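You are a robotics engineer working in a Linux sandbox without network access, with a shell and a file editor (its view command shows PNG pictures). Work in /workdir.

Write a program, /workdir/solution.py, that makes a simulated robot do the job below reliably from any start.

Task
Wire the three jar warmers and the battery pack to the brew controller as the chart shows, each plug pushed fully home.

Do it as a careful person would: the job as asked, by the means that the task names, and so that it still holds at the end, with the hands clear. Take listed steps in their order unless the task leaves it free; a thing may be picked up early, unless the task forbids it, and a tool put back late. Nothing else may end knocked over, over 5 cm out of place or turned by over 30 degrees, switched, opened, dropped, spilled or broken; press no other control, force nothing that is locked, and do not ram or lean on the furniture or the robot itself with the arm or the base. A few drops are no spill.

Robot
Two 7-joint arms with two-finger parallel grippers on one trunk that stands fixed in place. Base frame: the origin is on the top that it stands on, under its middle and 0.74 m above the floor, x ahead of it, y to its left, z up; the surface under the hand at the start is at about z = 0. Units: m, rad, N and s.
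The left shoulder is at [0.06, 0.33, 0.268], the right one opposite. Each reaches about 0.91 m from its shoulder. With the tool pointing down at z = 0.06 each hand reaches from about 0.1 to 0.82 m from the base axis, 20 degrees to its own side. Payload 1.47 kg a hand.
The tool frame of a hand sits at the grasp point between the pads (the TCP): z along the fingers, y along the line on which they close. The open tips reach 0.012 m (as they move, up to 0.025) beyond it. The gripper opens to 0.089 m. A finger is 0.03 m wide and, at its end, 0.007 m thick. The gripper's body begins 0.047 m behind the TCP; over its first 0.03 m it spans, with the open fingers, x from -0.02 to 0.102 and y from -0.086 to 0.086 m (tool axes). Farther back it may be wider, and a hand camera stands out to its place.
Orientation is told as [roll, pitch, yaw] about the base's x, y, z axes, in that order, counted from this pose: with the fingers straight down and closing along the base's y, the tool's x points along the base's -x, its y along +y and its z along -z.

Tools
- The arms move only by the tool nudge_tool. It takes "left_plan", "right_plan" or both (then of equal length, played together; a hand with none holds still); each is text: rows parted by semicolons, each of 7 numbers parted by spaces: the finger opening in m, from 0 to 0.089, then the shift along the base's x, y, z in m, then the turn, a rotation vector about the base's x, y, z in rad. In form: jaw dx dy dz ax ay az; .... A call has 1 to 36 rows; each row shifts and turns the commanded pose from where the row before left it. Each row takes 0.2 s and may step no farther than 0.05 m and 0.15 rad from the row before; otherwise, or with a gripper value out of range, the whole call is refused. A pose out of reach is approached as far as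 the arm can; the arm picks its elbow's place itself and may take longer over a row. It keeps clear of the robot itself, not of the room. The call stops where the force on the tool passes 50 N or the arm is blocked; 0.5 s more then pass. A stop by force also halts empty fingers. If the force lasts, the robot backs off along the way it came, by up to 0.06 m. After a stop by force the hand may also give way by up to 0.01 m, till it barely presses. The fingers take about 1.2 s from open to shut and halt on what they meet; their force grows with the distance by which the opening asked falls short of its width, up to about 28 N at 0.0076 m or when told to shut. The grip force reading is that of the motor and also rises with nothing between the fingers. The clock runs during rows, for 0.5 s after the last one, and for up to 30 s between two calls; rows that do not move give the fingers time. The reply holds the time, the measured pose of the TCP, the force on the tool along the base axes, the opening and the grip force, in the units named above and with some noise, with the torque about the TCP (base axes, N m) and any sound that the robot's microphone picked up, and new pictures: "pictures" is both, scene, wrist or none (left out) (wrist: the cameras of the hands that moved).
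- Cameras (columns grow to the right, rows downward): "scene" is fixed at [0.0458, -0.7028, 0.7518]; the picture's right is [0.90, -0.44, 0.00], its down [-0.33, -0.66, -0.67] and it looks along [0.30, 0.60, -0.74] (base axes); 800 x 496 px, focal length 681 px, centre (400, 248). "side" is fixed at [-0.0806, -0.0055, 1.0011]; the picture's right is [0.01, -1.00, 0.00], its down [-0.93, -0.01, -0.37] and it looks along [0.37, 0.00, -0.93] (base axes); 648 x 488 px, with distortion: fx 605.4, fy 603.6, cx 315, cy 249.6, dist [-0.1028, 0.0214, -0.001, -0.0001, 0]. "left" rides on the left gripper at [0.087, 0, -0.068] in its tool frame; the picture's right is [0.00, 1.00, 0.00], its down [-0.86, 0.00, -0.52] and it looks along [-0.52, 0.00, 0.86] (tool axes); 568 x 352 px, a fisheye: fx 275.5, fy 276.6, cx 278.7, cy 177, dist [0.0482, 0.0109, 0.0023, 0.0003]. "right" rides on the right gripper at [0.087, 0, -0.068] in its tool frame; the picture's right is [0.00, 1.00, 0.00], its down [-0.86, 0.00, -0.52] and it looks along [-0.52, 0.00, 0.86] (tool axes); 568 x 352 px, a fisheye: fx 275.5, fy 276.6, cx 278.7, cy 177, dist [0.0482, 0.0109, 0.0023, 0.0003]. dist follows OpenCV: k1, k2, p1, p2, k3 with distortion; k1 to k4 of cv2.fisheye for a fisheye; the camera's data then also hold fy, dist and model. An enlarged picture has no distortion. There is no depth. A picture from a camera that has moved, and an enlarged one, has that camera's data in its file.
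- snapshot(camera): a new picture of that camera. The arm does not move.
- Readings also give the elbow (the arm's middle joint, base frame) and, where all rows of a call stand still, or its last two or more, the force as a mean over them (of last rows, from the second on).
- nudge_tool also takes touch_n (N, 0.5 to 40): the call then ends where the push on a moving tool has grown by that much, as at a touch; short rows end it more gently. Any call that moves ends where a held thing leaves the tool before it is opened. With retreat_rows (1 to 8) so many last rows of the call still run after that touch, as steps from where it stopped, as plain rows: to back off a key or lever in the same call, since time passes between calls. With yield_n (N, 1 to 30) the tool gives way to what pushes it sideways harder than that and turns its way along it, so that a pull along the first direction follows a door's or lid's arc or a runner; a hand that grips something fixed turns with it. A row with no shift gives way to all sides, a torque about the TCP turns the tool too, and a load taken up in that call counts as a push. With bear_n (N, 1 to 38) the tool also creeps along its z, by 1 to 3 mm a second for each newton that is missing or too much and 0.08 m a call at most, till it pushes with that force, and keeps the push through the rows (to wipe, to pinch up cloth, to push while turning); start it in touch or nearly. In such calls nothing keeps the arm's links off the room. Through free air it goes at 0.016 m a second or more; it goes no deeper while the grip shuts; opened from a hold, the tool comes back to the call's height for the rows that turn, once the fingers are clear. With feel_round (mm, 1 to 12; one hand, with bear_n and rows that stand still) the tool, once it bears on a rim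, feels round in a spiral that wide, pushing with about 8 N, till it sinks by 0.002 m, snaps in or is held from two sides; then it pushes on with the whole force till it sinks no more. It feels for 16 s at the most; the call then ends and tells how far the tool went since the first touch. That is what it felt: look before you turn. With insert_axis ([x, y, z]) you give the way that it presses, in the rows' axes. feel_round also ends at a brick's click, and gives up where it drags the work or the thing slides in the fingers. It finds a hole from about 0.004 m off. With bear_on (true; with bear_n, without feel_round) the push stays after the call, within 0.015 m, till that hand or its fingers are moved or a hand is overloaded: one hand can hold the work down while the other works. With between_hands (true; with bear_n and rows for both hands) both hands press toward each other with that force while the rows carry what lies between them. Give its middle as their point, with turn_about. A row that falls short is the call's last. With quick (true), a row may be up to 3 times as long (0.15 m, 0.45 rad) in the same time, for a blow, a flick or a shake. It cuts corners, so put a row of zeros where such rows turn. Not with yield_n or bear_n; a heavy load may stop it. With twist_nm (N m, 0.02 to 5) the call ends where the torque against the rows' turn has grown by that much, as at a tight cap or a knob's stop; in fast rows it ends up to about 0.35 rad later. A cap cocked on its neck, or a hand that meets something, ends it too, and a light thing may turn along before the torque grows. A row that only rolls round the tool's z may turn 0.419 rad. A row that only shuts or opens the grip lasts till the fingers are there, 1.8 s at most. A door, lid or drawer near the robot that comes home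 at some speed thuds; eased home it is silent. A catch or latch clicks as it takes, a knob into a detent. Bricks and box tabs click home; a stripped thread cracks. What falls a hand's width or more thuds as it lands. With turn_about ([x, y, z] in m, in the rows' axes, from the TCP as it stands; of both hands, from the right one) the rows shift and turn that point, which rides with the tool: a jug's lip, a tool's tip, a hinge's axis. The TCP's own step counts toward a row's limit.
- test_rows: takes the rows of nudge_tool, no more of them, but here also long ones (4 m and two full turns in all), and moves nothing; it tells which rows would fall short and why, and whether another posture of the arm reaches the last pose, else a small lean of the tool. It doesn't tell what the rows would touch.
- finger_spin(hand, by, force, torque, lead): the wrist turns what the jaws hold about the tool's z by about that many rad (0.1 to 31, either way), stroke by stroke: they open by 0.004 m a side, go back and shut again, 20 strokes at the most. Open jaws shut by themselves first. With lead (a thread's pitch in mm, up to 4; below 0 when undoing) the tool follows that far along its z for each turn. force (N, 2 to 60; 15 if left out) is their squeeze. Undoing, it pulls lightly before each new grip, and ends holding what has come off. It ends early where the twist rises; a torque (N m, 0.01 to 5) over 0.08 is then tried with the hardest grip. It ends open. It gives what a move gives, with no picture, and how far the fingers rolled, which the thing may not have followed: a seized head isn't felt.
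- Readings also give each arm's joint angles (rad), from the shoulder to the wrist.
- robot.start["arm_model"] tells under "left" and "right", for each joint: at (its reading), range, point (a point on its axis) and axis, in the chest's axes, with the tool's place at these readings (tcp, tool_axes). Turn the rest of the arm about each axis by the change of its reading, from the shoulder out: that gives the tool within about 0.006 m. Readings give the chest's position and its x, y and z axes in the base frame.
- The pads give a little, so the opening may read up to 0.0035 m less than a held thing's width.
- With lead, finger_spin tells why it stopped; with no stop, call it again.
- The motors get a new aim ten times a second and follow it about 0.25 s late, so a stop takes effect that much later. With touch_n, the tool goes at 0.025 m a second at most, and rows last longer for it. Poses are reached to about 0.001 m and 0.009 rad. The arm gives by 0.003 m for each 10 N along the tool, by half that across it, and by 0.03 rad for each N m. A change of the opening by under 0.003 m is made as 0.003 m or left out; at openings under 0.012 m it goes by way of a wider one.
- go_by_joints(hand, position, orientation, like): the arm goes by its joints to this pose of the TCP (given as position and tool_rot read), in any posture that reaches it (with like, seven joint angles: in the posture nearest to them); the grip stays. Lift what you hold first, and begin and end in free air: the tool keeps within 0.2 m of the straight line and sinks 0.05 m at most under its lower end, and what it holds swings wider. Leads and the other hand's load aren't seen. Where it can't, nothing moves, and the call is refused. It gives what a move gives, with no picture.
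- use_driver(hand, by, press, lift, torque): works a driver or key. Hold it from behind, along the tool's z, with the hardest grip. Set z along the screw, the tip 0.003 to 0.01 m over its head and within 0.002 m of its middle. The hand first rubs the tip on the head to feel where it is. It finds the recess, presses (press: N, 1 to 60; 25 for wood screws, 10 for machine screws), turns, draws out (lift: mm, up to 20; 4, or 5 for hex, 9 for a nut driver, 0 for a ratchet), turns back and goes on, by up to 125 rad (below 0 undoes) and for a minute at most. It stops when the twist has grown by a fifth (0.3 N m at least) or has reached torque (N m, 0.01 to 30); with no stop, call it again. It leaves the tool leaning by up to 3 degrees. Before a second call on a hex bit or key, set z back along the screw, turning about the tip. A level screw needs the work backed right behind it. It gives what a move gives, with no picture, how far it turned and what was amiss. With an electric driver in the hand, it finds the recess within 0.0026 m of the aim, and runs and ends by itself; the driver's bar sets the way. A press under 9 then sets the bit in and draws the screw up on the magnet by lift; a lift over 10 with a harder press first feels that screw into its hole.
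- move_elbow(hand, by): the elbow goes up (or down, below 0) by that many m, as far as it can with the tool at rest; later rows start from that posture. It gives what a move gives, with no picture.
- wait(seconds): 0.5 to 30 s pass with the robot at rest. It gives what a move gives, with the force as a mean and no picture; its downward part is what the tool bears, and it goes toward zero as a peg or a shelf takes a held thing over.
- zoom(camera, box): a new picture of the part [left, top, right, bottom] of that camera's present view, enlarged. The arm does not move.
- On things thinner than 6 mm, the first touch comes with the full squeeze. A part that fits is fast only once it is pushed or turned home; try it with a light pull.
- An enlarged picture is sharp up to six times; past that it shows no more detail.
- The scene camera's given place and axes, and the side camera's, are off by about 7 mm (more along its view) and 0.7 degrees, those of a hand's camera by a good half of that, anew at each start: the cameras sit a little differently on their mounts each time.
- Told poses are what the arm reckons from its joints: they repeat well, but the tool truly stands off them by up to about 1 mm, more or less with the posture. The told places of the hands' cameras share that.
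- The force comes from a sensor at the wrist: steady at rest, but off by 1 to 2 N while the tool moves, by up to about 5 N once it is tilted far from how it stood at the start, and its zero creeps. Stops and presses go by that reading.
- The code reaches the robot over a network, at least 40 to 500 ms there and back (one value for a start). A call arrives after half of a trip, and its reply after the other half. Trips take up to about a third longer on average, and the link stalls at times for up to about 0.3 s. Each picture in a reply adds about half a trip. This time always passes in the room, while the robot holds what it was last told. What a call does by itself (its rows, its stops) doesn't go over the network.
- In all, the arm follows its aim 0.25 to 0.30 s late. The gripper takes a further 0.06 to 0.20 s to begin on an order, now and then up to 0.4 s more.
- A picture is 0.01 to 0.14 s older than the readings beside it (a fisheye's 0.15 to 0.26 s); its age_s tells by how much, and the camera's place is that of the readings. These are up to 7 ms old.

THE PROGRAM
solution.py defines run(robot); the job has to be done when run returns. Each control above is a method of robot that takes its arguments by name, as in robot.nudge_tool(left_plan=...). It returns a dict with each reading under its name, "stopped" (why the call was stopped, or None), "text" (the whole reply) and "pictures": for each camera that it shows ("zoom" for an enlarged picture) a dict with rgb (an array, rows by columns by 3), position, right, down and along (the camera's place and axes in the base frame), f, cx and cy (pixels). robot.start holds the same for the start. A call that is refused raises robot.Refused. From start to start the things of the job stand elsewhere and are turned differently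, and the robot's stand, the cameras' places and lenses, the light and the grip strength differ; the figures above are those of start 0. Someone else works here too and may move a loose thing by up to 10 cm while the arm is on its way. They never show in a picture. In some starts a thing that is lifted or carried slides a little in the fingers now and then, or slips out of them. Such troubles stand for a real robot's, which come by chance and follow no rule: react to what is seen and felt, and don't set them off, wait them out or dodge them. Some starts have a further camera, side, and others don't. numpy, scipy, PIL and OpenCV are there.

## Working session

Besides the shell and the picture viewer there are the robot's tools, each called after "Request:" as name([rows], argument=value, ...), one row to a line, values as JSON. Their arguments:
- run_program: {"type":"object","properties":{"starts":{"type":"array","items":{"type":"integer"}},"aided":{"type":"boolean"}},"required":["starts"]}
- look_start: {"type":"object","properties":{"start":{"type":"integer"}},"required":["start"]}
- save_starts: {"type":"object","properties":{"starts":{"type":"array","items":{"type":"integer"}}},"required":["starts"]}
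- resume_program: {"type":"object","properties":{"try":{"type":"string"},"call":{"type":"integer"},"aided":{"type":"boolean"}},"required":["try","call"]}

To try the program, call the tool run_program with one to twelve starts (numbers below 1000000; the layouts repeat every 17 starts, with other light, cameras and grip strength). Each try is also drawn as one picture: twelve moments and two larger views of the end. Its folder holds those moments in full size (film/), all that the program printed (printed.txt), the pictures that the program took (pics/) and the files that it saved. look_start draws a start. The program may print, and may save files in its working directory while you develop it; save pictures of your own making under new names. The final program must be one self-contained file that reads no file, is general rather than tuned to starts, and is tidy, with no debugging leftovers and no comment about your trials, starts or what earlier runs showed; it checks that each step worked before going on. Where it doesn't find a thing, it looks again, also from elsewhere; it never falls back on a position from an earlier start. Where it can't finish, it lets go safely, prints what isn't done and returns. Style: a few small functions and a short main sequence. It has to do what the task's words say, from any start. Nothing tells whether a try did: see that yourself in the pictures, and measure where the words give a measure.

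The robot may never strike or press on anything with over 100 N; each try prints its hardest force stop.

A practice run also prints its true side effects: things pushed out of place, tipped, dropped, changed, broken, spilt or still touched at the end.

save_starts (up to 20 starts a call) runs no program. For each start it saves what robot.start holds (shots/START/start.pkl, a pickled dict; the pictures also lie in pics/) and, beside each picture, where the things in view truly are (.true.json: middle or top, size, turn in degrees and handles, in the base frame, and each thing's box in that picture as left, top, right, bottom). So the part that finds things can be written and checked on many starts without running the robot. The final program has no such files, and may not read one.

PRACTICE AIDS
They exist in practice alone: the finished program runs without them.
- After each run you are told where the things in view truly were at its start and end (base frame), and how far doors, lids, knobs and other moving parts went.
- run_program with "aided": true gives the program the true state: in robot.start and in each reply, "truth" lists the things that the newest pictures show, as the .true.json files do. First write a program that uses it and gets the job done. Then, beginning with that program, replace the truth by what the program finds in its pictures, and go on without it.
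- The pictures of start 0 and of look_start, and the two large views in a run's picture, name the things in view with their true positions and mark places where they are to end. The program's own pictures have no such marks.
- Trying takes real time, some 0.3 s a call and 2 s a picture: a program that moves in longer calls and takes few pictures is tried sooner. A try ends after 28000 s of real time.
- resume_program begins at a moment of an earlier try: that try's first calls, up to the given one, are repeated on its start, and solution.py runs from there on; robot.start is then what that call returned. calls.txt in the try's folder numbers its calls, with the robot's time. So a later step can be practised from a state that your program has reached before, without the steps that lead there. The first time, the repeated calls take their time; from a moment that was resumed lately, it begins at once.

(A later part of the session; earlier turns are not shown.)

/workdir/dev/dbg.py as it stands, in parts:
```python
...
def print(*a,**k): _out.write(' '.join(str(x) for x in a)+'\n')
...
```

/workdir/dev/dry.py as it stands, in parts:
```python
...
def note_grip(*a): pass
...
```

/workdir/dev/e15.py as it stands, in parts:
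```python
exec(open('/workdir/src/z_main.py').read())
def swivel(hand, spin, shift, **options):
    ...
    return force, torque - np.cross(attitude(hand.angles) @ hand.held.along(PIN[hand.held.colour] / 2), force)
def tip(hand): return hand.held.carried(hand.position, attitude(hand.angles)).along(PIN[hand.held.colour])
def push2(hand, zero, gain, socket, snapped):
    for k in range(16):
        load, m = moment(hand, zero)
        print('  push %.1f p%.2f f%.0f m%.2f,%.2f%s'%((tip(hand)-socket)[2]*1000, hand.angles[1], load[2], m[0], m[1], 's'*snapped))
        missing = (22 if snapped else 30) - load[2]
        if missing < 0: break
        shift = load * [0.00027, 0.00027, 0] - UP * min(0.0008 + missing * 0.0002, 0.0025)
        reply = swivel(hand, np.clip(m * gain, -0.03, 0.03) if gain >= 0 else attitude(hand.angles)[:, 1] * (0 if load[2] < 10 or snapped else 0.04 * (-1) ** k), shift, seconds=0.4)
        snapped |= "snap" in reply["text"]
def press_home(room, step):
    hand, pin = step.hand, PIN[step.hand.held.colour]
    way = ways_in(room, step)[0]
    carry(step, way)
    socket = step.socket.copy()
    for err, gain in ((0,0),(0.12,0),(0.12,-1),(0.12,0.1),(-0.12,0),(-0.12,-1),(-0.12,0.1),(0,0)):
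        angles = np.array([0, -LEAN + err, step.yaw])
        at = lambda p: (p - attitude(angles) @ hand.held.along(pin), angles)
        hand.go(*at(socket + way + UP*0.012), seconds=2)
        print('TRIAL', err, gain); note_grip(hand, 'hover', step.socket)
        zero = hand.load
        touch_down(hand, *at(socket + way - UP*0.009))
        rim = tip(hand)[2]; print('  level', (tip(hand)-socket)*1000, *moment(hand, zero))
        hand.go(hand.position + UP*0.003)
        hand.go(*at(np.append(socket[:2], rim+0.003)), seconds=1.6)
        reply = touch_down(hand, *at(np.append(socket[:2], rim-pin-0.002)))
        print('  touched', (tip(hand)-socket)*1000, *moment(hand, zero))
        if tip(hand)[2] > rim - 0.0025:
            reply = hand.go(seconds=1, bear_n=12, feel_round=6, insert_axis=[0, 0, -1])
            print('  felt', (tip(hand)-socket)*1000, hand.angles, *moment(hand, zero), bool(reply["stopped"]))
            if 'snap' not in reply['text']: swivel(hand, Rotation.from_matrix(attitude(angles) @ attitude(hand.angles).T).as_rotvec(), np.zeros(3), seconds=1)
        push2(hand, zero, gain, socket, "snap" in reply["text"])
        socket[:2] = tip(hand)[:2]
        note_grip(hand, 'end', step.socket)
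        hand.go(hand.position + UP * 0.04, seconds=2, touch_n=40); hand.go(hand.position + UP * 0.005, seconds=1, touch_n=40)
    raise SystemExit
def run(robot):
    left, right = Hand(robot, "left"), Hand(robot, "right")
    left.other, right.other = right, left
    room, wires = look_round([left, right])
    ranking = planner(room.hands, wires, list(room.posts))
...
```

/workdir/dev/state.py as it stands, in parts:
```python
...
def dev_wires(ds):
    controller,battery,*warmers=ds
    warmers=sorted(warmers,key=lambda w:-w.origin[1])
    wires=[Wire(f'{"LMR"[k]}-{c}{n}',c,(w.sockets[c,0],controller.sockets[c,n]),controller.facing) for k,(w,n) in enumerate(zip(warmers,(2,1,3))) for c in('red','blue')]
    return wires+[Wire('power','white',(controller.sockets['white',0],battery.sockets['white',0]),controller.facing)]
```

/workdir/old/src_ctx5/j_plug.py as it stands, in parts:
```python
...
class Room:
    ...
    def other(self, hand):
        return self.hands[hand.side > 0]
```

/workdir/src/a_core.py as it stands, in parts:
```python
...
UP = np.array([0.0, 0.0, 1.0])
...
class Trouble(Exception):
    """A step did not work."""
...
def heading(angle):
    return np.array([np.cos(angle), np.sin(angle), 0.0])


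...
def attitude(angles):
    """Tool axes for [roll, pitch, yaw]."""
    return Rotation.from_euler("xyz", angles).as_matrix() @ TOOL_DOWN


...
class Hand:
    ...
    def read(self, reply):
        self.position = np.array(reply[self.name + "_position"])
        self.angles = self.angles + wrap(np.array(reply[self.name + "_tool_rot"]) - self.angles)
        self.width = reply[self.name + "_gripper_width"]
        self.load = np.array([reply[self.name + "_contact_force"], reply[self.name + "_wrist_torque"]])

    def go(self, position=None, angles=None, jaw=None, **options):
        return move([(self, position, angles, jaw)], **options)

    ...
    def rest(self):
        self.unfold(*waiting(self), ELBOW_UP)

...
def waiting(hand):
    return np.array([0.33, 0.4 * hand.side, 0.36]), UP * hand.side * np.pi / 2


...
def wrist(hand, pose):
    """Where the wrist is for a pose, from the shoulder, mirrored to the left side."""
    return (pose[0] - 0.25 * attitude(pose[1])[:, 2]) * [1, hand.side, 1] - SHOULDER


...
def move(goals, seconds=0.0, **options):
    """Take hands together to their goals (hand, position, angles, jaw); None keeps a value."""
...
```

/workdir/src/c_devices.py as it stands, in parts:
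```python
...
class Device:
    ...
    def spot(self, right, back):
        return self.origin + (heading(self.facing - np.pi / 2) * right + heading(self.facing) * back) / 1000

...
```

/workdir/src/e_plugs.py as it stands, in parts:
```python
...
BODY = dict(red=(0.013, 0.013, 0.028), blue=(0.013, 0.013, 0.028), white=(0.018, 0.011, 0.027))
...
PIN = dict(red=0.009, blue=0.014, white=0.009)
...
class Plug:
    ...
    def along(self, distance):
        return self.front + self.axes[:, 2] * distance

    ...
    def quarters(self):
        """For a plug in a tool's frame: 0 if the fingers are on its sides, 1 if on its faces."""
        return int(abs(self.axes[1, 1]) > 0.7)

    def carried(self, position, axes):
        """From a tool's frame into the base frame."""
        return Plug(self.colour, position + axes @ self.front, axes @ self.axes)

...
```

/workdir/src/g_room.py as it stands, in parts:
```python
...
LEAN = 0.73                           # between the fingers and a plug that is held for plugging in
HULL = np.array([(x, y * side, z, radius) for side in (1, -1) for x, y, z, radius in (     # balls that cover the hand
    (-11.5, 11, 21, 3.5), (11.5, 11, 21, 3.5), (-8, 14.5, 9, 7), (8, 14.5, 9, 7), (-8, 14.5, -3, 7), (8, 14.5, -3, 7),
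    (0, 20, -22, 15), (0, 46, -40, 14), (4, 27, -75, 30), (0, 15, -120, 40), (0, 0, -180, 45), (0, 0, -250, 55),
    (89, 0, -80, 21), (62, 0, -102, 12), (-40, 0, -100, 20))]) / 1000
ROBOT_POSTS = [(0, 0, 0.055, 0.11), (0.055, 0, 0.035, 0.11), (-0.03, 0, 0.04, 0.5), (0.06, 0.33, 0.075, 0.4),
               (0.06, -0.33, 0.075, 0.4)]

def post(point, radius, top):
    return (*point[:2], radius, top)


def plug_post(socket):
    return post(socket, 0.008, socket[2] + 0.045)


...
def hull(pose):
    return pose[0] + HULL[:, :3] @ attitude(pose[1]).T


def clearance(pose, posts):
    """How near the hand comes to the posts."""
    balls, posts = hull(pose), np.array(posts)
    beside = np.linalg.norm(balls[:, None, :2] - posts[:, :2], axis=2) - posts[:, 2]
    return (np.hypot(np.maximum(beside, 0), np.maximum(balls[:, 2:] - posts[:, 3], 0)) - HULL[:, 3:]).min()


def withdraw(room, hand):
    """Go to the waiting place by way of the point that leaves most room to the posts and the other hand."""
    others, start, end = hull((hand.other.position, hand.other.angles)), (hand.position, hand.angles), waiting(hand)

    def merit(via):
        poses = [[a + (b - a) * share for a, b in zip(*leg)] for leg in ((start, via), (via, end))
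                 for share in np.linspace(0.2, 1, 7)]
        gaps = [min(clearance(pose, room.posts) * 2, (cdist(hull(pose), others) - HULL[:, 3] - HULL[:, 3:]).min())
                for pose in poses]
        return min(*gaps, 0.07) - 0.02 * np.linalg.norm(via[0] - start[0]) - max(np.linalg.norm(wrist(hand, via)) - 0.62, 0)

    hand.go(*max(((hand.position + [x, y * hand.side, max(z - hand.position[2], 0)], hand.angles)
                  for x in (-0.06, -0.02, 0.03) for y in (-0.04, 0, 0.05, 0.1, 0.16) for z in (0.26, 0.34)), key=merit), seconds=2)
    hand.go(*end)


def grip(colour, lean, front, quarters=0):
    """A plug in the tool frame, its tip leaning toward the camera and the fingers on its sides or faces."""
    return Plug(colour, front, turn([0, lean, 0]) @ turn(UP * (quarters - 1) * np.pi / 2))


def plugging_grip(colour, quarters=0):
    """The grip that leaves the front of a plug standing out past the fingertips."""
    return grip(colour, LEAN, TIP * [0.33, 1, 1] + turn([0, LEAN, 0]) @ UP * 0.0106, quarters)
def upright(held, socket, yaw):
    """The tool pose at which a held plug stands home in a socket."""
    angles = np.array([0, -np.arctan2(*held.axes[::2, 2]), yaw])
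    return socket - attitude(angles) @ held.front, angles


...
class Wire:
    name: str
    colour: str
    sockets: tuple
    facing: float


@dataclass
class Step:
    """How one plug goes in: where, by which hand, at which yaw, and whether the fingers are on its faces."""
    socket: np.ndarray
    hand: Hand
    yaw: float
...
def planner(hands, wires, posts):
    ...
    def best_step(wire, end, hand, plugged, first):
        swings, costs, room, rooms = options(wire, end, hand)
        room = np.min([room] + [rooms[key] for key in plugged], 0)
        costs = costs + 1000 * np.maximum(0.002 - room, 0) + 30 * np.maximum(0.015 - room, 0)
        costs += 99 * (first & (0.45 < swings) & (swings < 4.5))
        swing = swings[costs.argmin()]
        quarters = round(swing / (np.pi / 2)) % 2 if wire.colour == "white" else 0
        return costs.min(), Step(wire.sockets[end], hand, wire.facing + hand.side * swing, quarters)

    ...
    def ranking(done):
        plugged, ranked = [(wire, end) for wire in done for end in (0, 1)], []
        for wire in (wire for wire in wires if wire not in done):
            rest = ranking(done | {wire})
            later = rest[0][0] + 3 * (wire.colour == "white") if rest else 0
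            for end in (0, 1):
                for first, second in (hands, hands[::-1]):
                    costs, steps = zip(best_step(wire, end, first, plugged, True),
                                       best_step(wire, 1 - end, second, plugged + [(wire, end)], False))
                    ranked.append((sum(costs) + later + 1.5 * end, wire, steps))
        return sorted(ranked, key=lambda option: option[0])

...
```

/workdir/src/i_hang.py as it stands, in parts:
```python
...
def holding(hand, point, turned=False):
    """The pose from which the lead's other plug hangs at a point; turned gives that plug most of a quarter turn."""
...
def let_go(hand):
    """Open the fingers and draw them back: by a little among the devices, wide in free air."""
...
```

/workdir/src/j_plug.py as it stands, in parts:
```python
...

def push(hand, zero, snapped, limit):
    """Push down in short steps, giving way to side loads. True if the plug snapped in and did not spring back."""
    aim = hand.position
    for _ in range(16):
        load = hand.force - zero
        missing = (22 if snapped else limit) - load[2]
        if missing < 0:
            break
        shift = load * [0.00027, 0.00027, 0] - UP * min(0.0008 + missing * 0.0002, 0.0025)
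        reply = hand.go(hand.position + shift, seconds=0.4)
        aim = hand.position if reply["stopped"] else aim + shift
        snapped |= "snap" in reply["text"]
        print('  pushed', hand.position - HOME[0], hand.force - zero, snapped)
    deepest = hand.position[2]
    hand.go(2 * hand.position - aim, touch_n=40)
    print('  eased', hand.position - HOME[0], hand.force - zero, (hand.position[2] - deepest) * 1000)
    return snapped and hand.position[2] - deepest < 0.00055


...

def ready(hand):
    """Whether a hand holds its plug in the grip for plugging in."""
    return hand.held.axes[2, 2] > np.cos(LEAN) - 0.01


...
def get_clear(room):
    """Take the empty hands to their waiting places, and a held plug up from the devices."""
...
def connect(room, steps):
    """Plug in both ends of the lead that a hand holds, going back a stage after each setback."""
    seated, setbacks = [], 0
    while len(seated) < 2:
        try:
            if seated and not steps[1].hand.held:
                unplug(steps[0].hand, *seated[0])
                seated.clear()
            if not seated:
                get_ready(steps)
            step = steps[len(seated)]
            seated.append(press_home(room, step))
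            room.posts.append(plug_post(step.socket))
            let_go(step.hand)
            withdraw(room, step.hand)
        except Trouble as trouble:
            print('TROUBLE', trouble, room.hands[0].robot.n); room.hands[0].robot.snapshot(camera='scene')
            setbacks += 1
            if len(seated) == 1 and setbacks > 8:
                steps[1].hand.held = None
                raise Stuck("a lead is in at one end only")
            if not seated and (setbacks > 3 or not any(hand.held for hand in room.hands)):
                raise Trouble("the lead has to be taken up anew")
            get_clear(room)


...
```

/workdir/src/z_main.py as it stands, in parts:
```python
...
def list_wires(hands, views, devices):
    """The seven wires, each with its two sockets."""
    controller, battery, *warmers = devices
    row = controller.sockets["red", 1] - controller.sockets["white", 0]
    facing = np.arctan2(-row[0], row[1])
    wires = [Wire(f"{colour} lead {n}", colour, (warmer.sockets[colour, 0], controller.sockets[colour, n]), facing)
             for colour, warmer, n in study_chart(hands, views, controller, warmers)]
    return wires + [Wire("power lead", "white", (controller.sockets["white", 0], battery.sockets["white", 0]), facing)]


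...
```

```bash
cd /workdir; for s in 28 20; do grep -v "^  \[" runs/028_start$s/log.txt | sed -n '/TRIAL/,/Traceback/p' | sed -E 's/ +/ /g; s/([0-9]\.[0-9]{2})[0-9]+/\1/g; s/([ m,p-])0\./\1./g; s/GRIP (hover|end) \w+ \w+ call ([0-9]+) width \S+ truth (.*) \(.front.*/\1 \2 \3/; s/ push//; s/^ (level|touched) (\[[^]]*\]).*/\1\2/' | tr '\n' '|' | sed 's/TRIAL/\nTRIAL/g'; echo; done; grep "passed its" runs/028_start20/log.txt | cut -c1-200
```

```text
TRIAL 0 0|hover 102 None|level[-27.30 -.70 -1.82]|touched[ .49 -1.07 -2.52]| felt [ .41 .30 -3.89 ] [-.03 -.73 .06] [0.1 .2 1.1] [-.03 -.04 -.01] True| -3.7 p-.73 f0 m-.04,-.02| -4.2 p-.73 f5 m-.00,-.01| -4.5 p-.73 f6 m-.03,-.05| -4.6 p-.74 f12 m-.06,-.03| -6.1 p-.74 f13 m-.07,-.05| -6.5 p-.74 f16 m-.08,-.04| -6.9 p-.74 f18 m-.06,-.01| -10.6 p-.74 f15 m.03,-.10s| -10.7 p-.75 f18 m.05,-.11s| -10.6 p-.75 f22 m.06,-.14s| -10.7 p-.75 f23 m.12,-.14s|end 119 None|
TRIAL .12 0|hover 123 None|level[-26.91 -.44 -.81]|touched[-.31 -.31 -1.06]| felt [-1.79 -.20 -5.51] [-.04 -.66 .04 ] [ .1 -.5 .4] [ .03 -.10 .08] True| -5.4 p-.61 f0 m-.05,-.08| -5.3 p-.61 f6 m-.05,-.06| -5.3 p-.61 f9 m-.03,-.08| -5.4 p-.62 f11 m.03,-.10| -5.4 p-.62 f16 m.04,-.08| -5.4 p-.62 f19 m.03,-.06| -5.5 p-.62 f23 m.03,-.09| -5.7 p-.63 f24 m.06,-.23| -5.8 p-.63 f26 m.04,-.20| -6.6 p-.63 f28 m.04,-.16| -6.7 p-.63 f29 m.00,-.15| -8.9 p-.63 f26 m.02,-.34| -9.0 p-.64 f30 m.03,-.27| -9.0 p-.64 f30 m.06,-.36| -9.1 p-.64 f32 m.06,-.33|end 144 None|
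TRIAL .12 -1|hover 148 None|level[-27.18 .30 1.27]|touched[-.42 .09 1.41]| felt [-4.94 .10 -4.43] [-.05 -.66 .03] [0.5 .2 . ] [-.04 .08 .06 ] True| -4.0 p-.62 f2 m-.05,-.03| -4.0 p-.62 f6 m-.06,-.03| -4.1 p-.62 f9 m-.07,-.08| -4.2 p-.62 f13 m-.05,-.12| -4.3 p-.67 f15 m-.12,-.06| -4.6 p-.63 f18 m-.05,-.11| -6.9 p-.67 f15 m-.12,-.38| -8.2 p-.63 f20 m.06,-.07s| -8.3 p-.63 f23 m.13,-.06s|end 163 None|
TRIAL .12 .1|hover 167 None|level[-27.31 -.37 .93]|touched[-.28 -.12 .20]| felt [ .71 -.17 -3.94] [-.04 -.63 .04] [1.9 2. 9.2] [ .01 -.01 .02 ] False| -3.9 p-.61 f9 m.06,-.03| -3.9 p-.61 f13 m-.02,-.06| -4.2 p-.62 f18 m-.00,-.04| -8.3 p-.62 f13 m.07,.09s| -8.3 p-.62 f19 m-.09,.09s| -8.4 p-.61 f19 m.19,.11s| -8.7 p-.60 f21 m-.22,-.16s| -8.8 p-.61 f22 m.24,.13s| -8.9 p-.61 f24 m-.20,-.05s|end 182 None|TROUBLE the left hand fell short of its goal (None) 185|
TRIAL 0 0|hover 191 None|level[-26.85 -.41 .14]|touched[-.45 .14 .08]| felt [-5.58 -.26 -3.80] [-.02 -.78 .02] [ 7.6 -5.4 3.2] [ .01 .06 -.18] False| -3.6 p-.73 f4 m-.04,.04| -3.6 p-.73 f10 m-.02,-.05| -3.8 p-.73 f14 m.01,-.05| -4.3 p-.73 f17 m-.01,-.02| -4.6 p-.74 f21 m-.02,-.05| -4.7 p-.74 f23 m.04,-.08| -5.4 p-.74 f25 m.01,-.00| -5.4 p-.75 f29 m.01,-.04| -5.5 p-.75 f30 m-.01,.02|end 206 None|
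TRIAL .12 0|hover 210 None|level[-26.91 -.11 .72]|touched[-.47 -.24 .02]| felt [-.46 .47 -4.61] [-.05 -.62 .04] [-.5 .3 .3] [-.05 -.06 -.03] True| -4.2 p-.61 f0 m-.04,-.08| -4.1 p-.61 f6 m-.03,-.09| -4.2 p-.61 f9 m-.03,-.10| -4.2 p-.62 f11 m-.04,-.13| -4.3 p-.62 f16 m-.05,-.13| -4.6 p-.62 f19 m-.06,-.17| -8.4 p-.62 f15 m-.04,-.13s| -8.4 p-.62 f19 m.08,-.10s| -8.3 p-.62 f20 m.04,-.13s| -8.4 p-.62 f22 m.03,-.15s|end 226 None|
TRIAL .12 -1|hover 230 None|level[-27.07 .27 11.30]|touched[-.40 -.15 10.83]| felt [2.02 2.39 5.46] [-.01 -.61 .01] [-3.3 -1.6 11.2] [ .00 -.06 .10] False| 5.4 p-.61 f11 m-.04,-.08| 5.6 p-.57 f14 m-.00,-.15| 5.0 p-.63 f17 m.01,-.11| 5.0 p-.59 f19 m.06,-.19| 4.3 p-.62 f24 m.07,-.09| 4.4 p-.59 f27 m-.01,-.18| 3.6 p-.64 f26 m.09,-.16| 3.1 p-.60 f29 m.00,-.20| 2.4 p-.64 f28 m.01,-.20| 2.5 p-.60 f31 m.07,-.19|end 246 None|
TRIAL .12 .1|hover 250 None|level[-27.20 -1.16 8.02]|touched[-.00 -.47 7.62]| felt [-7.97 -.40 2.02] [-.01 -.63 .01] [ 9.3 -.2 7.5] [ .12 -.14 -.09] False| 2.1 p-.61 f8 m.06,-.12| 1.8 p-.61 f12 m.13,-.17| 1.6 p-.64 f16 m.08,-.14| 1.4 p-.65 f21 m.11,-.18| .9 p-.67 f22 m.11,-.19| .8 p-.69 f26 m.06,-.09| .5 p-.70 f28 m.13,-.19| -.1 p-.72 f29 m.02,-.14| -.2 p-.73 f30 m.01,-.07| -.3 p-.74 f31 m.03,-.18|end 266 None|TROUBLE the left hand fell short of its goal (None) 269|
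TRIAL 0 0|hover 275 None|level[-27.05 -.31 3.24]|touched[ .08 -.39 3.09]| felt [ 8.09 2.20 -4.90] [ .01 -.75 -.00] [0.3 .5 .6] [-.02 .00 -.00] True| -4.8 p-.73 f0 m.04,.00| -4.8 p-.73 f4 m.05,-.01| -4.8 p-.74 f8 m.10,-.05| -4.8 p-.74 f12 m.13,-.10| -5.0 p-.74 f16 m.16,-.11| -5.2 p-.75 f18 m.18,-.11| -5.2 p-.75 f21 m.08,-.15| -5.2 p-.75 f23 m.14,-.18| -5.3 p-.75 f26 m.11,-.19| -5.4 p-.76 f29 m.09,-.19| -5.3 p-.76 f30 m.08,-.21|end 292 None|
TRIAL .12 0|hover 296 None|level[-26.96 -.75 4.05]|touched[ .43 .49 -4.44 ]| -4.4 p-.61 f3 m.05,-.03| -4.4 p-.61 f8 m-.01,.00| -4.4 p-.62 f12 m-.05,-.02| -4.5 p-.62 f15 m-.03,-.06| -4.6 p-.62 f17 m-.07,-.07| -4.6 p-.62 f22 m-.13,-.09| -4.6 p-.63 f24 m.09,-.11| -4.7 p-.63 f27 m.14,-.12| -4.8 p-.63 f27 m.18,-.10| -4.8 p-.63 f31 m.13,-.13|end 310 None|
TRIAL .12 -1|hover 314 None|level[-27.41 -.76 3.76]|touched[ .08 -.44 -4.49]| -4.5 p-.61 f3 m-.08,-.09| -4.5 p-.61 f6 m-.14,-.11| -4.4 p-.61 f10 m-.16,-.18| -4.1 p-.57 f14 m.01,-.13| -4.6 p-.62 f17 m.04,-.16| -4.3 p-.58 f21 m.07,-.23| -4.5 p-.63 f24 m.08,-.21| -4.4 p-.59 f27 m-.06,-.26| -4.7 p-.63 f28 m.08,-.21| -4.5 p-.59 f29 m.15,-.29| -5.0 p-.64 f31 m-.08,-.25|end 329 None|
TRIAL .12 .1|hover 333 None|level[-27.12 -.83 3.37]|touched[ .26 -.86 -4.76]| -4.8 p-.61 f5 m-.00,-.01| -4.8 p-.62 f9 m-.05,-.07| -4.9 p-.63 f13 m-.11,.01| -4.9 p-.64 f17 m.14,-.06| -4.9 p-.64 f19 m-.12,-.08| -5.0 p-.65 f21 m.17,-.11| -5.1 p-.67 f27 m-.11,-.19| -5.3 p-.68 f26 m.16,-.15| -5.7 p-.71 f29 m.06,-.13| -5.8 p-.72 f29 m.03,-.11| -6.1 p-.73 f31 m.02,-.19|end 348 None|
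TRIAL -.12 0|hover 352 None|level[-26.01 .45 .29]|touched[-.41 -.12 -6.38]| -6.4 p-.84 f0 m-.03,.00| -6.3 p-.85 f4 m-.04,-.03| -6.4 p-.85 f9 m.03,-.06| -6.5 p-.85 f12 m.06,-.08| -6.4 p-.86 f15 m.10,-.09| -6.5 p-.86 f20 m.08,-.11| -6.6 p-.87 f22 m.16,-.13| -6.6 p-.87 f26 m.10,-.14| -6.6 p-.87 f29 m.11,-.15| -6.6 p-.87 f30 m.12,-.17| -6.7 p-.87 f30 m.11,-.15| -6.7 p-.88 f30 m.15,-.15|end 368 None|
TRIAL -.12 -1|hover 372 None|level[-22.17 1.72 12.93]|touched[-.59 1.01 1.76]| 1.8 p-.85 f0 m.04,-.02| -.8 p-.85 f-0 m-.02,-.01| -3.5 p-.85 f-0 m-.00,-.14| -5.8 p-.85 f-0 m.00,-.06| -6.5 p-.85 f2 m-.01,-.13| -6.6 p-.85 f8 m-.08,-.16| -6.6 p-.86 f10 m-.10,-.19| -6.7 p-.86 f14 m-.11,-.20| -7.1 p-.91 f18 m.05,-.15| -6.9 p-.87 f22 m.04,-.17| -7.2 p-.92 f26 m.05,-.21| -7.2 p-.87 f28 m.13,-.19| -7.1 p-.92 f29 m.09,-.23| -7.0 p-.88 f30 m.13,-.26| -7.5 p-.92 f32 m.07,-.24|end 391 None|
TRIAL -.12 .1|hover 395 None|level[-24.67 -.20 -.76]|touched[ 1.82 -.38 -10.56]| -10.6 p-.85 f2 m-.01,-.02| -12.1 p-.86 f3 m-.02,-.00| -12.2 p-.86 f8 m-.07,.06| -12.3 p-.85 f12 m.07,.09| -12.4 p-.85 f17 m.01,.06| -12.2 p-.84 f20 m.05,.04| -12.3 p-.84 f23 m-.01,.12| -12.4 p-.83 f27 m.10,.06| -12.4 p-.82 f30 m-.12,.22| -12.7 p-.80 f28 m.15,.05| -12.9 p-.80 f31 m.02,.23|end 410 None|
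TRIAL 0 0|hover 414 None|level[-26.43 .02 .85 ]|touched[ -.01 -.67 -10.56]| -10.6 p-.73 f0 m-.04,-.05| -12.6 p-.73 f0 m-.03,-.07| -13.3 p-.73 f4 m-.04,-.10| -13.3 p-.73 f6 m-.01,-.07| -13.4 p-.73 f12 m-.02,-.02| -13.4 p-.73 f14 m.13,.01| -13.4 p-.73 f20 m.11,.04| -13.4 p-.74 f22 m.19,.04| -13.3 p-.74 f25 m.23,.08| -13.3 p-.74 f28 m.27,.09| -13.3 p-.74 f29 m.30,.05| -13.3 p-.74 f30 m.32,.07| -13.3 p-.74 f31 m.35,.08|end 431 None|

TRIAL 0 0|hover 81 None|level[-27.04 .66 -.80]|touched[ .24 -.41 -1.48]| felt [-.02 .79 -9.44] [ .00 -.75 -.00] [ .4 -.1 .9] [ .02 -.01 .04] True| -9.4 p-.74 f0 m.07,-.05| -9.4 p-.74 f5 m.05,-.02| -9.4 p-.74 f12 m.06,-.03| -9.7 p-.74 f15 m.04,.01| -10.6 p-.74 f19 m.06,-.00| -13.8 p-.74 f15 m.08,.03s| -14.3 p-.75 f18 m.09,.08s| -14.3 p-.75 f23 m.12,.18s|end 95 None|
TRIAL .12 0|hover 99 None|level[-26.86 1.51 -.59]|touched[-.60 -.14 -1.85]| felt [-.67 .09 -7.06 ] [ . -.61 -.00] [-.3 -.3 .3] [-.03 -.05 -.02] True| -7.0 p-.61 f0 m.00,-.25| -7.0 p-.61 f5 m-.01,-.16| -7.1 p-.62 f12 m-.01,-.05| -7.3 p-.62 f15 m.00,-.10| -7.4 p-.62 f19 m.01,-.11| -7.9 p-.63 f23 m.03,-.18| -8.2 p-.63 f27 m.05,-.16| -8.2 p-.63 f29 m.04,-.19| -8.1 p-.64 f30 m.04,-.16| -8.3 p-.64 f32 m.05,-.17|end 115 None|
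TRIAL .12 -1|hover 119 None|level[-27.12 .56 .26]|touched[-.53 -.04 -.52]| felt [-1.80 .39 -8.46] [-.00 -.61 .00] [-.4 -.6 .1] [-.02 -.07 .01] True| -8.3 p-.61 f0 m-.05,-.04| -8.4 p-.61 f6 m-.02,-.05| -8.4 p-.61 f10 m-.03,-.04| -8.8 p-.62 f16 m-.04,-.10| -9.6 p-.66 f19 m.02,-.03| -13.6 p-.62 f13 m.05,-.20s| -13.5 p-.62 f19 m.05,-.14s| -13.6 p-.62 f23 m.05,-.20s|end 133 None|
TRIAL .12 .1|hover 137 None|level[-26.56 1.02 .44]|touched[-.27 -.03 -.69]| felt [-.73 .38 -7.86] [-.00 -.61 .00] [ .2 -.1 1.2] [-.03 .00 .00] True| -7.9 p-.62 f0 m-.02,-.00| -7.9 p-.61 f6 m-.03,-.02| -7.9 p-.62 f12 m-.03,-.04| -8.6 p-.63 f16 m.01,-.05| -9.6 p-.63 f19 m.03,-.11| -13.2 p-.64 f14 m.02,.00s| -13.2 p-.65 f21 m.10,.02s| -13.3 p-.65 f23 m-.03,.05s|end 151 None|
TRIAL -.12 0|hover 155 None|level[-26.99 -.03 .07]|touched[-.10 .01 -2.79 ]| -2.8 p-.86 f0 m.02,.01| -2.8 p-.86 f5 m.00,.00| -3.0 p-.86 f10 m.01,-.02| -3.5 p-.86 f13 m.03,-.01| -4.0 p-.87 f19 m.02,.08| -3.9 p-.87 f24 m.03,.20| -3.9 p-.87 f28 m.05,.26| -3.9 p-.88 f29 m.06,.27| -3.9 p-.88 f31 m.05,.26|end 168 None|
TRIAL -.12 -1|hover 172 None|level[-27.04 .24 .17]|touched[-.53 .78 -1.95]| felt [ .62 .18 -4.04] [-.01 -.85 -.00] [ .6 -.4 5.6] [-.01 .05 -.01] False| -4.0 p-.85 f5 m.04,.03| -4.2 p-.85 f11 m-.01,.07| -4.1 p-.89 f18 m.02,.39| -4.6 p-.87 f21 m.04,.06| -4.5 p-.90 f27 m.06,.36| -4.9 p-.87 f26 m.02,.07| -6.8 p-.88 f0 m-.03,.50| -6.2 p-.89 f4 m-.02,.06| -5.7 p-.89 f8 m-.01,.20| -6.8 p-.89 f15 m.08,-.37| -5.3 p-.90 f10 m.08,.51| -7.5 p-.88 f12 m.06,.20| -8.5 p-.87 f0 m-.00,.18| -7.9 p-.88 f7 m.04,.04| -8.6 p-.87 f1 m.07,.05| -8.7 p-.87 f5 m.01,.12|end 195 None|
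TRIAL -.12 .1|hover 199 None|level[-26.62 .45 -1.82]|touched[-.62 .05 -6.22]| -6.2 p-.85 f0 m.04,.03| -6.2 p-.85 f6 m.07,.04| -8.0 p-.84 f6 m.03,.00| -9.0 p-.85 f9 m.05,.09| -8.9 p-.85 f15 m.03,.07| -9.7 p-.84 f18 m-.02,.07| -10.6 p-.84 f22 m-.03,.03| -10.9 p-.84 f23 m.00,.09| -14.8 p-.82 f20 m-.00,.13s| -15.4 p-.82 f21 m-.08,.08s| -15.7 p-.80 f24 m-.06,.05s|end 214 None|
TRIAL 0 0|hover 218 None|level[-26.55 .66 -1.17]|touched[ .64 .33 -5.47]| -5.5 p-.73 f0 m-.03,-.00| -5.4 p-.73 f5 m-.06,-.04| -5.4 p-.73 f8 m-.02,.00| -7.8 p-.73 f10 m-.00,-.04| -8.0 p-.74 f12 m.00,-.06| -8.2 p-.74 f19 m.03,-.12| -8.7 p-.75 f22 m.05,-.13| -9.0 p-.75 f26 m.01,-.19| -9.0 p-.76 f28 m.02,-.20| -9.1 p-.76 f29 m.04,-.21| -9.4 p-.76 f30 m.03,-.21|end 233 None|
  [184] t=424.1 nudge_tool L p[0.2956, -0.0722, 0.0662] r[-0.011, -0.883, 0.003] f[6.6, -2.6, 1.2] m[0.0, 0.44, 0.13] w0.0128/28.0 q[0.51, 0.44, 0.88, 2.35, -1.56, 1.16, -0.61]  ['stopped in row 2 (le
  [190] t=433.0 nudge_tool L p[0.2964, -0.0724, 0.0648] r[-0.003, -0.867, -0.012] f[0.8, -3.7, 0.8] m[-0.01, 0.34, 0.14] w0.0132/28.1 q[0.5, 0.43, 0.88, 2.35, -1.56, 1.13, -0.63]  ['stopped in row 2 (
  [192] t=436.1 nudge_tool L p[0.2959, -0.0728, 0.0647] r[0.007, -0.869, -0.021] f[2.2, -1.1, 1.8] m[0.16, 0.14, 0.22] w0.0132/28.1 q[0.51, 0.44, 0.88, 2.35, -1.56, 1.14, -0.64]  ['stopped in row 2 (l
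```

```bash
cd /workdir; python - <<'E'
import re,glob,numpy as np,collections
C=collections.Counter()
for d in sorted(glob.glob('runs/026*')):
    last={};seen=set()
    for l in open(d+'/log.txt'):
        if m:=re.match(r'CATCH (\w+) (\w+) call (\d+) fit (\S+) front \[(.*?)\] way \[(.*?)\] truth \((\[.*?\]), \((.*), (.*)\)\)',l):
            w=np.array(m[6].split(),float); last[m[1]]=[m[3],m[2],m[4],'est %.0f'%np.degrees(np.arccos(-w[2])),'true',m[9],m[7]]
        elif l.startswith('CATCH'): last.pop(l.split()[1],None)
        elif l.startswith('ANGLES'): ang=l.strip()[7:]
        elif (m:=re.match(r'GRIP caught (\w+) \w+ call \d+ width \S+ truth \((\[.*?\]), \((.*), (.*)\)\)',l)) and m[1] in last: last[m[1]]+=['caught',m[4],m[2],ang]
        elif (m:=re.match(r'GRIP hover (\w+) (\w+) call (\d+) width \S+ truth \((\[.*?\]), \((.*?), (\d+)\)\)',l)) and m[1] in last:
            x=last.pop(m[1]); off=eval(m[4])
            if np.linalg.norm(off)<15:
                C[int(m[6])]+=1
                if int(m[6])>=3: print(d[-2:],*x,'hover',m[3],m[6],m[4])
print(sorted(C.items()))
E
```

```text
t0 550 red 1.00 est 14 true 13 [0.2, 1.7, 0.2] caught 13 [0.4, 0.5, 0.3] [-0.2818 -0.8906  0.1158] hover 557 3 [-0.0, 0.0, 0.7]
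18 73 blue 1.00 est 14 true 13 [1.5, 0.5, -1.4] caught 13 [1.3, -0.5, -1.2] [-0.3003 -0.846   0.2065] hover 80 3 [0.9, 0.5, -4.1]
18 51 blue 1.00 est 3 true 3 [-1.1, 0.1, -1.5] caught 4 [0.0, 0.1, -2.0] [-0.0772 -0.7215  0.2076] hover 102 4 [0.0, 0.0, -2.7]
20 266 red 1.00 est 18 true 16 [0.8, 0.4, 0.1] caught 15 [0.4, -0.2, -0.2] [ 0.2373 -0.998  -0.2393] hover 273 3 [0.7, -0.4, -0.7]
20 434 blue 1.00 est 2 true 3 [1.0, 1.1, -2.3] caught 4 [1.7, 0.5, -1.7] [-0.0497 -0.714   0.1591] hover 482 8 [1.4, -0.5, -2.7]
20 579 blue 1.00 est 5 true 4 [-1.0, 1.1, -3.6] caught 3 [-1.6, 0.4, -2.9] [ 0.0531 -0.8186  0.0009] hover 631 3 [-2.5, 0.2, -2.7]
23 356 red 1.00 est 5 true 4 [0.7, 0.4, -0.4] caught 3 [0.9, -0.3, -0.4] [ 0.0299 -0.8192  0.0247] hover 408 3 [0.7, -0.5, -1.0]
24 51 red 1.00 est 5 true 4 [0.8, 0.5, 0.6] caught 3 [1.1, 0.7, 0.3] [ 0.0337 -0.8166  0.0614] hover 102 3 [0.9, 0.1, 0.4]
24 147 red 1.00 est 5 true 3 [-0.8, -1.3, 0.6] caught 3 [-1.6, -0.9, 0.7] [-0.0394 -0.8106 -0.0129] hover 199 3 [-0.7, -1.1, 1.2]
24 434 red 0.96 est 3 true 2 [-0.2, -0.8, 0.7] caught 1 [-1.6, -0.4, 0.6] [-0.0343 -0.7672  0.079 ] hover 594 3 [-1.3, 0.0, 0.1]
26 146 red 0.96 est 6 true 4 [0.3, -0.6, -0.4] caught 4 [1.2, 0.0, -0.2] [ 0.0584 -0.8281  0.0291] hover 197 3 [1.2, 0.2, -0.1]
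26 242 blue 1.00 est 5 true 4 [0.4, -1.1, -1.5] caught 2 [-0.4, -0.5, -1.6] [ 0.0317 -0.819   0.0209] hover 291 4 [0.1, -0.2, -1.9]
26 606 red 0.92 est 3 true 4 [-1.2, -0.4, 0.6] caught 4 [-1.3, -0.5, 1.7] [-0.0636 -0.7399  0.1975] hover 655 4 [-1.9, -0.8, 1.2]
28 51 blue 1.00 est 3 true 4 [-1.4, 0.8, -2.0] caught 4 [-1.5, 0.2, -1.2] [-0.0657 -0.7012  0.2074] hover 106 4 [-0.8, 0.7, -1.6]
28 361 red 0.93 est 18 true 14 [0.9, 1.1, 0.3] caught 15 [0.8, 0.5, 0.7] [-0.1351 -1.0261  0.3148] hover 368 3 [0.9, 0.2, -0.1]
28 339 red 1.00 est 4 true 3 [-1.3, 0.1, 0.5] caught 3 [-1.5, 0.3, -0.6] [-0.043  -0.7902 -0.0264] hover 390 3 [-1.3, -0.2, -0.3]
33 298 blue 0.96 est 4 true 4 [-1.2, -1.6, -2.8] caught 4 [-2.2, -0.1, -3.0] [ 0.0683 -0.7703  0.2099] hover 350 3 [-1.7, 0.6, -3.5]
36 244 blue 1.00 est 3 true 3 [-0.8, -1.4, -0.8] caught 4 [-1.0, 0.2, 0.7] [ 0.0722 -0.7443  0.2085] hover 295 4 [-0.8, -1.0, -0.7]
38 145 red 1.00 est 4 true 3 [-1.2, 0.6, 0.3] caught 3 [-2.4, 0.2, 1.0] [-0.0444 -0.7994 -0.0069] hover 197 3 [-2.5, -1.3, 1.1]
[(0, 26), (1, 41), (2, 28), (3, 13), (4, 5), (8, 1)]
```

```bash
cd /workdir
python - <<'E'
import re
s=open('src/j_plug.py').read()
a=s.index('def push('); b=s.index('def ready(')
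new='''def tip(hand):
    """Where the tip of a held plug is."""
    return hand.held.carried(hand.position, attitude(hand.angles)).along(PIN[hand.held.colour])


def tip_at(hand, point, angles):
    """The pose that puts the tip of a held plug at a point."""
    return point - attitude(angles) @ hand.held.along(PIN[hand.held.colour]), angles


def push(hand, zero, snapped, limit):
    """Push a plug down in short steps, giving way to side loads and to its slant.

    True if it snapped in and does not spring back, as it would with a cord caught under it."""
    for _ in range(18):
        force, torque = hand.load - zero
        slant = (torque - np.cross(tip(hand) - hand.position, force)) @ attitude(hand.angles)[:, 1]
        print('  pushed', tip(hand) - HOME[0], force, slant, hand.angles[1], snapped)
        swing = np.clip(0.2 * (slant - np.clip(slant, -0.07, 0.07)), -0.025, 0.025)
        swing *= not snapped and abs(hand.angles[1] + swing + LEAN) < 0.17
        missing = (22 if snapped else limit) - force[2]
        if missing < 0 and abs(swing) < 0.008:
            break
        shift = force * [0.00027, 0.00027, 0] - UP * min(0.0008 * (missing > 0) + missing * 0.0002, 0.0025)
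        snapped |= "snap" in hand.go(*tip_at(hand, tip(hand) + shift, hand.angles + [0, swing, 0]), seconds=0.4)["text"]
    deepest = hand.position[2]
    for _ in range(3):
        hand.go(hand.position + (hand.load - zero)[0] * [0.00025, 0.00025, 0.00028], touch_n=40)
    print('  eased', tip(hand) - HOME[0], (hand.load - zero)[0], (hand.position[2] - deepest) * 1000)
    return snapped and hand.position[2] - deepest < 0.00045


HOME = [0]


def ways_in(room, step):
    """Places on the device in front of a socket from which a plug can slide up to it, under the cords that hang there."""
    position, angles = over_socket(step, PIN[step.hand.held.colour])
    posts = [post for post in room.posts if np.linalg.norm(post[:2] - step.socket[:2]) > 0.001]
    shifts = [room.devices[0].spot(right, -front) - room.devices[0].origin
              for right, front in ((0, 27), (13, 20), (-13, 20), (0, 13), (-13, 27), (13, 27))]
    gaps = [min(clearance((position + shift * share, angles), posts) for share in (-0.3, 0.3, 0.7, 1)) for shift in shifts]
    return [shift for shift, gap in zip(shifts, gaps) if gap >= min(max(gaps), 0.001)]


def touch_down(hand, point, angles):
    """Lower the tip of a held plug slowly toward a point, until it meets something."""
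    return hand.go(*tip_at(hand, point, angles), seconds=(tip(hand) - point)[2] / 0.006, touch_n=7)


def find_hole(hand, hole, way, angles, reach):
    """Touch down beside a socket, slide over to it and feel for it: the level of its rim, and whether the plug snapped in."""
    touch_down(hand, hole + way - UP * 0.009, angles)
    hole = np.append(hole[:2], tip(hand)[2])
    print('  level', tip(hand) - HOME[0])
    for share, seconds in ((1, 0), (-0.3, 2), (0, 0.8)):
        hand.go(*tip_at(hand, hole + way * share + UP * 0.003, angles), seconds=seconds)
    reply = touch_down(hand, hole - UP * (PIN[hand.held.colour] + 0.002), angles)
    print('  touched', tip(hand) - HOME[0])
    if tip(hand)[2] > hole[2] - 0.0025:
        reply = hand.go(seconds=1, bear_n=12, feel_round=reach, insert_axis=[0, 0, -1])
        print('  felt', tip(hand) - HOME[0], hand.angles, bool(reply["stopped"]))
        if "snap" not in reply["text"]:
            reply = hand.go(*tip_at(hand, tip(hand), angles), seconds=1, touch_n=25)
    return hole[2], "snap" in reply["text"]


def press_home(room, step):
    """Bring a held plug to its socket, feel it in and push it home; after a miss it comes in another way."""
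    hand, pin, ways = step.hand, PIN[step.hand.held.colour], ways_in(room, step)
    hole, angles = step.socket.copy(), over_socket(step, 0)[1]
    HOME[0] = step.socket
    carry(step, ways[0])
    for attempt in range(6):
        way = ways[attempt % len(ways)]
        hand.go(*tip_at(hand, np.append((hole + way)[:2], tip(hand)[2]), angles), seconds=1)
        note_grip(hand, 'hover', step.socket + way)
        zero = hand.load
        rim, snapped = find_hole(hand, hole, way, angles, min(6 + 3 * attempt, 12))
        if tip(hand)[2] < rim - 0.0015:
            home = push(hand, zero, snapped, 30 if attempt < 2 else 37) and tip(hand)[2] < rim - pin + 0.001
            note_grip(hand, 'pressed' if home else 'jammed', step.socket)
            if home:
                return hand.held, hand.position, hand.angles
            hole[:2], angles[1] = tip(hand)[:2], hand.angles[1]
        hand.go(hand.position + UP * 0.04, seconds=2, touch_n=40)
    hand.go(hand.position + UP * 0.06, touch_n=10)
    hand.held = None
    raise Trouble("a plug would not go home")


def over_socket(step, height):
    position, angles = upright(step.hand.held, step.socket, step.yaw)
    return position + UP * height, angles


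def carry(step, shift):
    """Bring a plug down beside its socket; if the other hand holds the other end, it keeps the cord above."""
    hand, holder, swing = step.hand, step.hand.other, min(abs(step.yaw), 0.5)
    position, angles = over_socket(step, PIN[hand.held.colour] + 0.012)
    if holder.held:
        offset = [0.05, 0.04 + 0.02 * swing, -0.05 - 0.015 * swing] if np.cos(step.yaw) > -0.7 else [0, 0.11, -0.09]
        above = step.socket + np.multiply(offset, [1, holder.side, 1])
        for height in (0.155, 0):
            move([(hand, position + shift + UP * height, angles, None), (holder, *holding(holder, above + UP * height), None)],
                 seconds=3)
    else:
        if abs(step.yaw - hand.angles[2]) > 2.5:
            hand.go(np.append(position[:2], hand.position[2] - 0.02), [0, 0.3, step.yaw], seconds=4)
        hand.go(position + shift + UP * 0.085, angles, seconds=4)
        hand.go(position + shift, angles, seconds=2)


def unplug(hand, held, position, angles):
    """Take a plug out again, in the grip in which it went in."""
    hand.go(position + UP * 0.22, angles, BODY[held.colour][held.quarters()] + 0.01)
    hand.go(position + UP * 0.05, angles, seconds=2)
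    hand.go(position, angles, seconds=2, touch_n=10)
    hand.grip(held)
    hand.go(position + UP * 0.04, angles, seconds=3, touch_n=40)
    hand.go([0.3, position[1], 0.45], angles * UP, touch_n=12)


'''
s=s[:a]+new+s[b:]
s=s.replace('''            room.posts.append(plug_post(step.socket))
            let_go(step.hand)
            withdraw(room, step.hand)
''','''            room.posts.append(plug_post(step.socket))
            let_go(step.hand)
            if "pop" in withdraw(room, step.hand)["text"]:
                seated.pop()
                raise Trouble("a plug was pulled out again")
''')
s=s.replace('''            setbacks += 1
            if len(seated) == 1''','''            setbacks += 1
            get_clear(room)
            if len(seated) == 1''').replace('''                raise Trouble("the lead has to be taken up anew")
            get_clear(room)
''','''                raise Trouble("the lead has to be taken up anew")
''')
open('src/j_plug.py','w').write(s)

s=open('src/g_room.py').read()
s=s.replace("(0.06, 0.33, 0.075, 0.4),\n               (0.06, -0.33, 0.075, 0.4)]","(0.06, 0.33, 0.13, 0.4),\n               (0.06, -0.33, 0.13, 0.4)]")
a=s.index('def withdraw('); b=s.index('def grip(')
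s=s[:a]+'''def withdraw(room, hand):
    """Go to the waiting place by way of the point that leaves most room to the posts and the other hand.

    Where there is room, the fingers first point straight down, so that a cord can slip off them."""
    if not hand.other.held:
        hand.go(hand.position + UP * 0.02, hand.angles * UP, seconds=2)
    others, start, end = hull((hand.other.position, hand.other.angles)), (hand.position, hand.angles), waiting(hand)

    def merit(via):
        poses = [[a + (b - a) * share for a, b in zip(*leg)] for leg in ((start, via), (via, end))
                 for share in np.linspace(0.2, 1, 7)]
        gaps = [min(clearance(pose, room.posts) * 2, (cdist(hull(pose), others) - HULL[:, 3] - HULL[:, 3:]).min())
                for pose in poses]
        return min(*gaps, 0.07) - 0.02 * np.linalg.norm(via[0] - start[0]) - max(np.linalg.norm(wrist(hand, via)) - 0.62, 0)

    vias = [(hand.position + [x, y * hand.side, max(z - hand.position[2], 0)], hand.angles)
            for x in (-0.06, -0.02, 0.03) for y in (-0.04, 0, 0.05, 0.1, 0.16) for z in (0.26, 0.34)]
    reply = hand.go(*max(vias, key=merit), seconds=3)
    hand.go(*end)
    return reply


'''+s[b:]
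s=s.replace("costs += 99 * (first & (0.45 < swings) & (swings < 4.5))","costs += 99 * (first & (0.45 < swings) & (swings < 3))")
s=s.replace('''    facing: float

''','''    facing: float

    def covers(self, socket):
        """Whether the cord is likely to hang over a socket in the row of the warmers."""
        places = (np.array(self.sockets) - socket) @ heading(self.facing + np.pi / 2)
        return self.colour != "white" and places.min() < 0.02 and places.max() > -0.02

''',1)
s=s.replace('''            later = rest[0][0] + 3 * (wire.colour == "white") if rest else 0
''','''            later = rest[0][0] + 3 * (wire.colour == "white") if rest else 0
            later += sum(other.covers(wire.sockets[0]) for other in done) ** 1.5
''')
open('src/g_room.py','w').write(s)
s=open('src/z_main.py').read()
s=s.replace('(controller.sockets["white", 0], battery.sockets["white", 0])','(battery.sockets["white", 0], controller.sockets["white", 0])')
open('src/z_main.py','w').write(s)
E
cat dev/fake.py; sed -i "s/(controller.sockets\['white',0\],battery.sockets\['white',0\])/(battery.sockets['white',0],controller.sockets['white',0])/" dev/fake.py dev/state.py; grep -n white dev/fake.py | cut -c1-250
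sed -i 's/builtins.print(.      ways.,\(.*\)); carry/(VERB or len(ways)<2) and builtins.print("      ways",\1); carry/' dev/dry.py; python dev/dry.py 012345 2>&1 | grep -v "change_places.*cord 0.296\|sight_plug"
```

```text
from off import *
class FH:
    def __init__(s,side): s.side=side; s.name='left' if side==1 else 'right'
def layout(X0,Y0):
    o=np.array([X0,Y0,0.]); ds=[]
    for f,d in ((CONTROLLER,(0,0)),(BATTERY,(0,-.258)),(WARMER,(.1145,.097)),(WARMER,(.1145,-.021)),(WARMER,(.1145,-.139))):
        D=Device(f,o+[*d,f.height],0.); D.sockets={k:D.spot(*a) for k,a in f.sockets.items()}; ds.append(D)
    wires=[Wire(f'{"LMR"[k]}-{c}{n}',c,(ds[2+k].sockets[c,0],ds[0].sockets[c,n]),0.) for k,n in enumerate((2,1,3)) for c in('red','blue')]
    wires.append(Wire('power','white',(ds[0].sockets['white',0],ds[1].sockets['white',0]),0.))
    return ds,wires
LAY=[(.184,-.029),(.234,-.029),(.284,-.029),(.234,.021),(.184,-.129),(.284,-.079)]
if __name__=='__main__':
    for X0,Y0 in LAY:
        ds,wires=layout(X0,Y0); t=time.time()
        P=fixed_posts(ds[2:]); rank=planner([FH(1),FH(-1)],wires,P); done=frozenset()
        print(X0,Y0,len(P),round(rank(done)[0][0],2),round(time.time()-t,1))
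        while rank(done):
            c,w,how=rank(done)[0]; st=P+[post(s,.009,s[2]+.05) for x in done for s in x.sockets]
            print('  ',w.name,[(s.hand.name[0],round(np.degrees(s.yaw)),round(1000*clearance(upright(plugging_grip(w.colour),s.socket,s.yaw),st+[post(how[0].socket,.009,.08)][:e]))) for e,s in enumerate(how)],end=''); done|={w}
        print()
9:    wires.append(Wire('power','white',(ds[0].sockets['white',0],ds[1].sockets['white',0]),0.))
Traceback (most recent call last):
  File "/workdir/dev/dry.py", line 81, in <module>
    bot=Bot(); hands=[Hand(bot,'left'),Hand(bot,'right')]; bot.hands=hands; hands[0].other,hands[1].other=hands[::-1]
                      ~~~~^^^^^^^^^^^^
  File "/workdir/src/a_core.py", line 107, in __init__
    self.read(robot.start)
    ~~~~~~~~~^^^^^^^^^^^^^
  File "/workdir/src/a_core.py", line 114, in read
    self.load = np.array([reply[self.name + "_contact_force"], reply[self.name + "_wrist_torque"]])
                                                               ~~~~~^^^^^^^^^^^^^^^^^^^^^^^^^^^^^
KeyError: 'left_wrist_torque'
```

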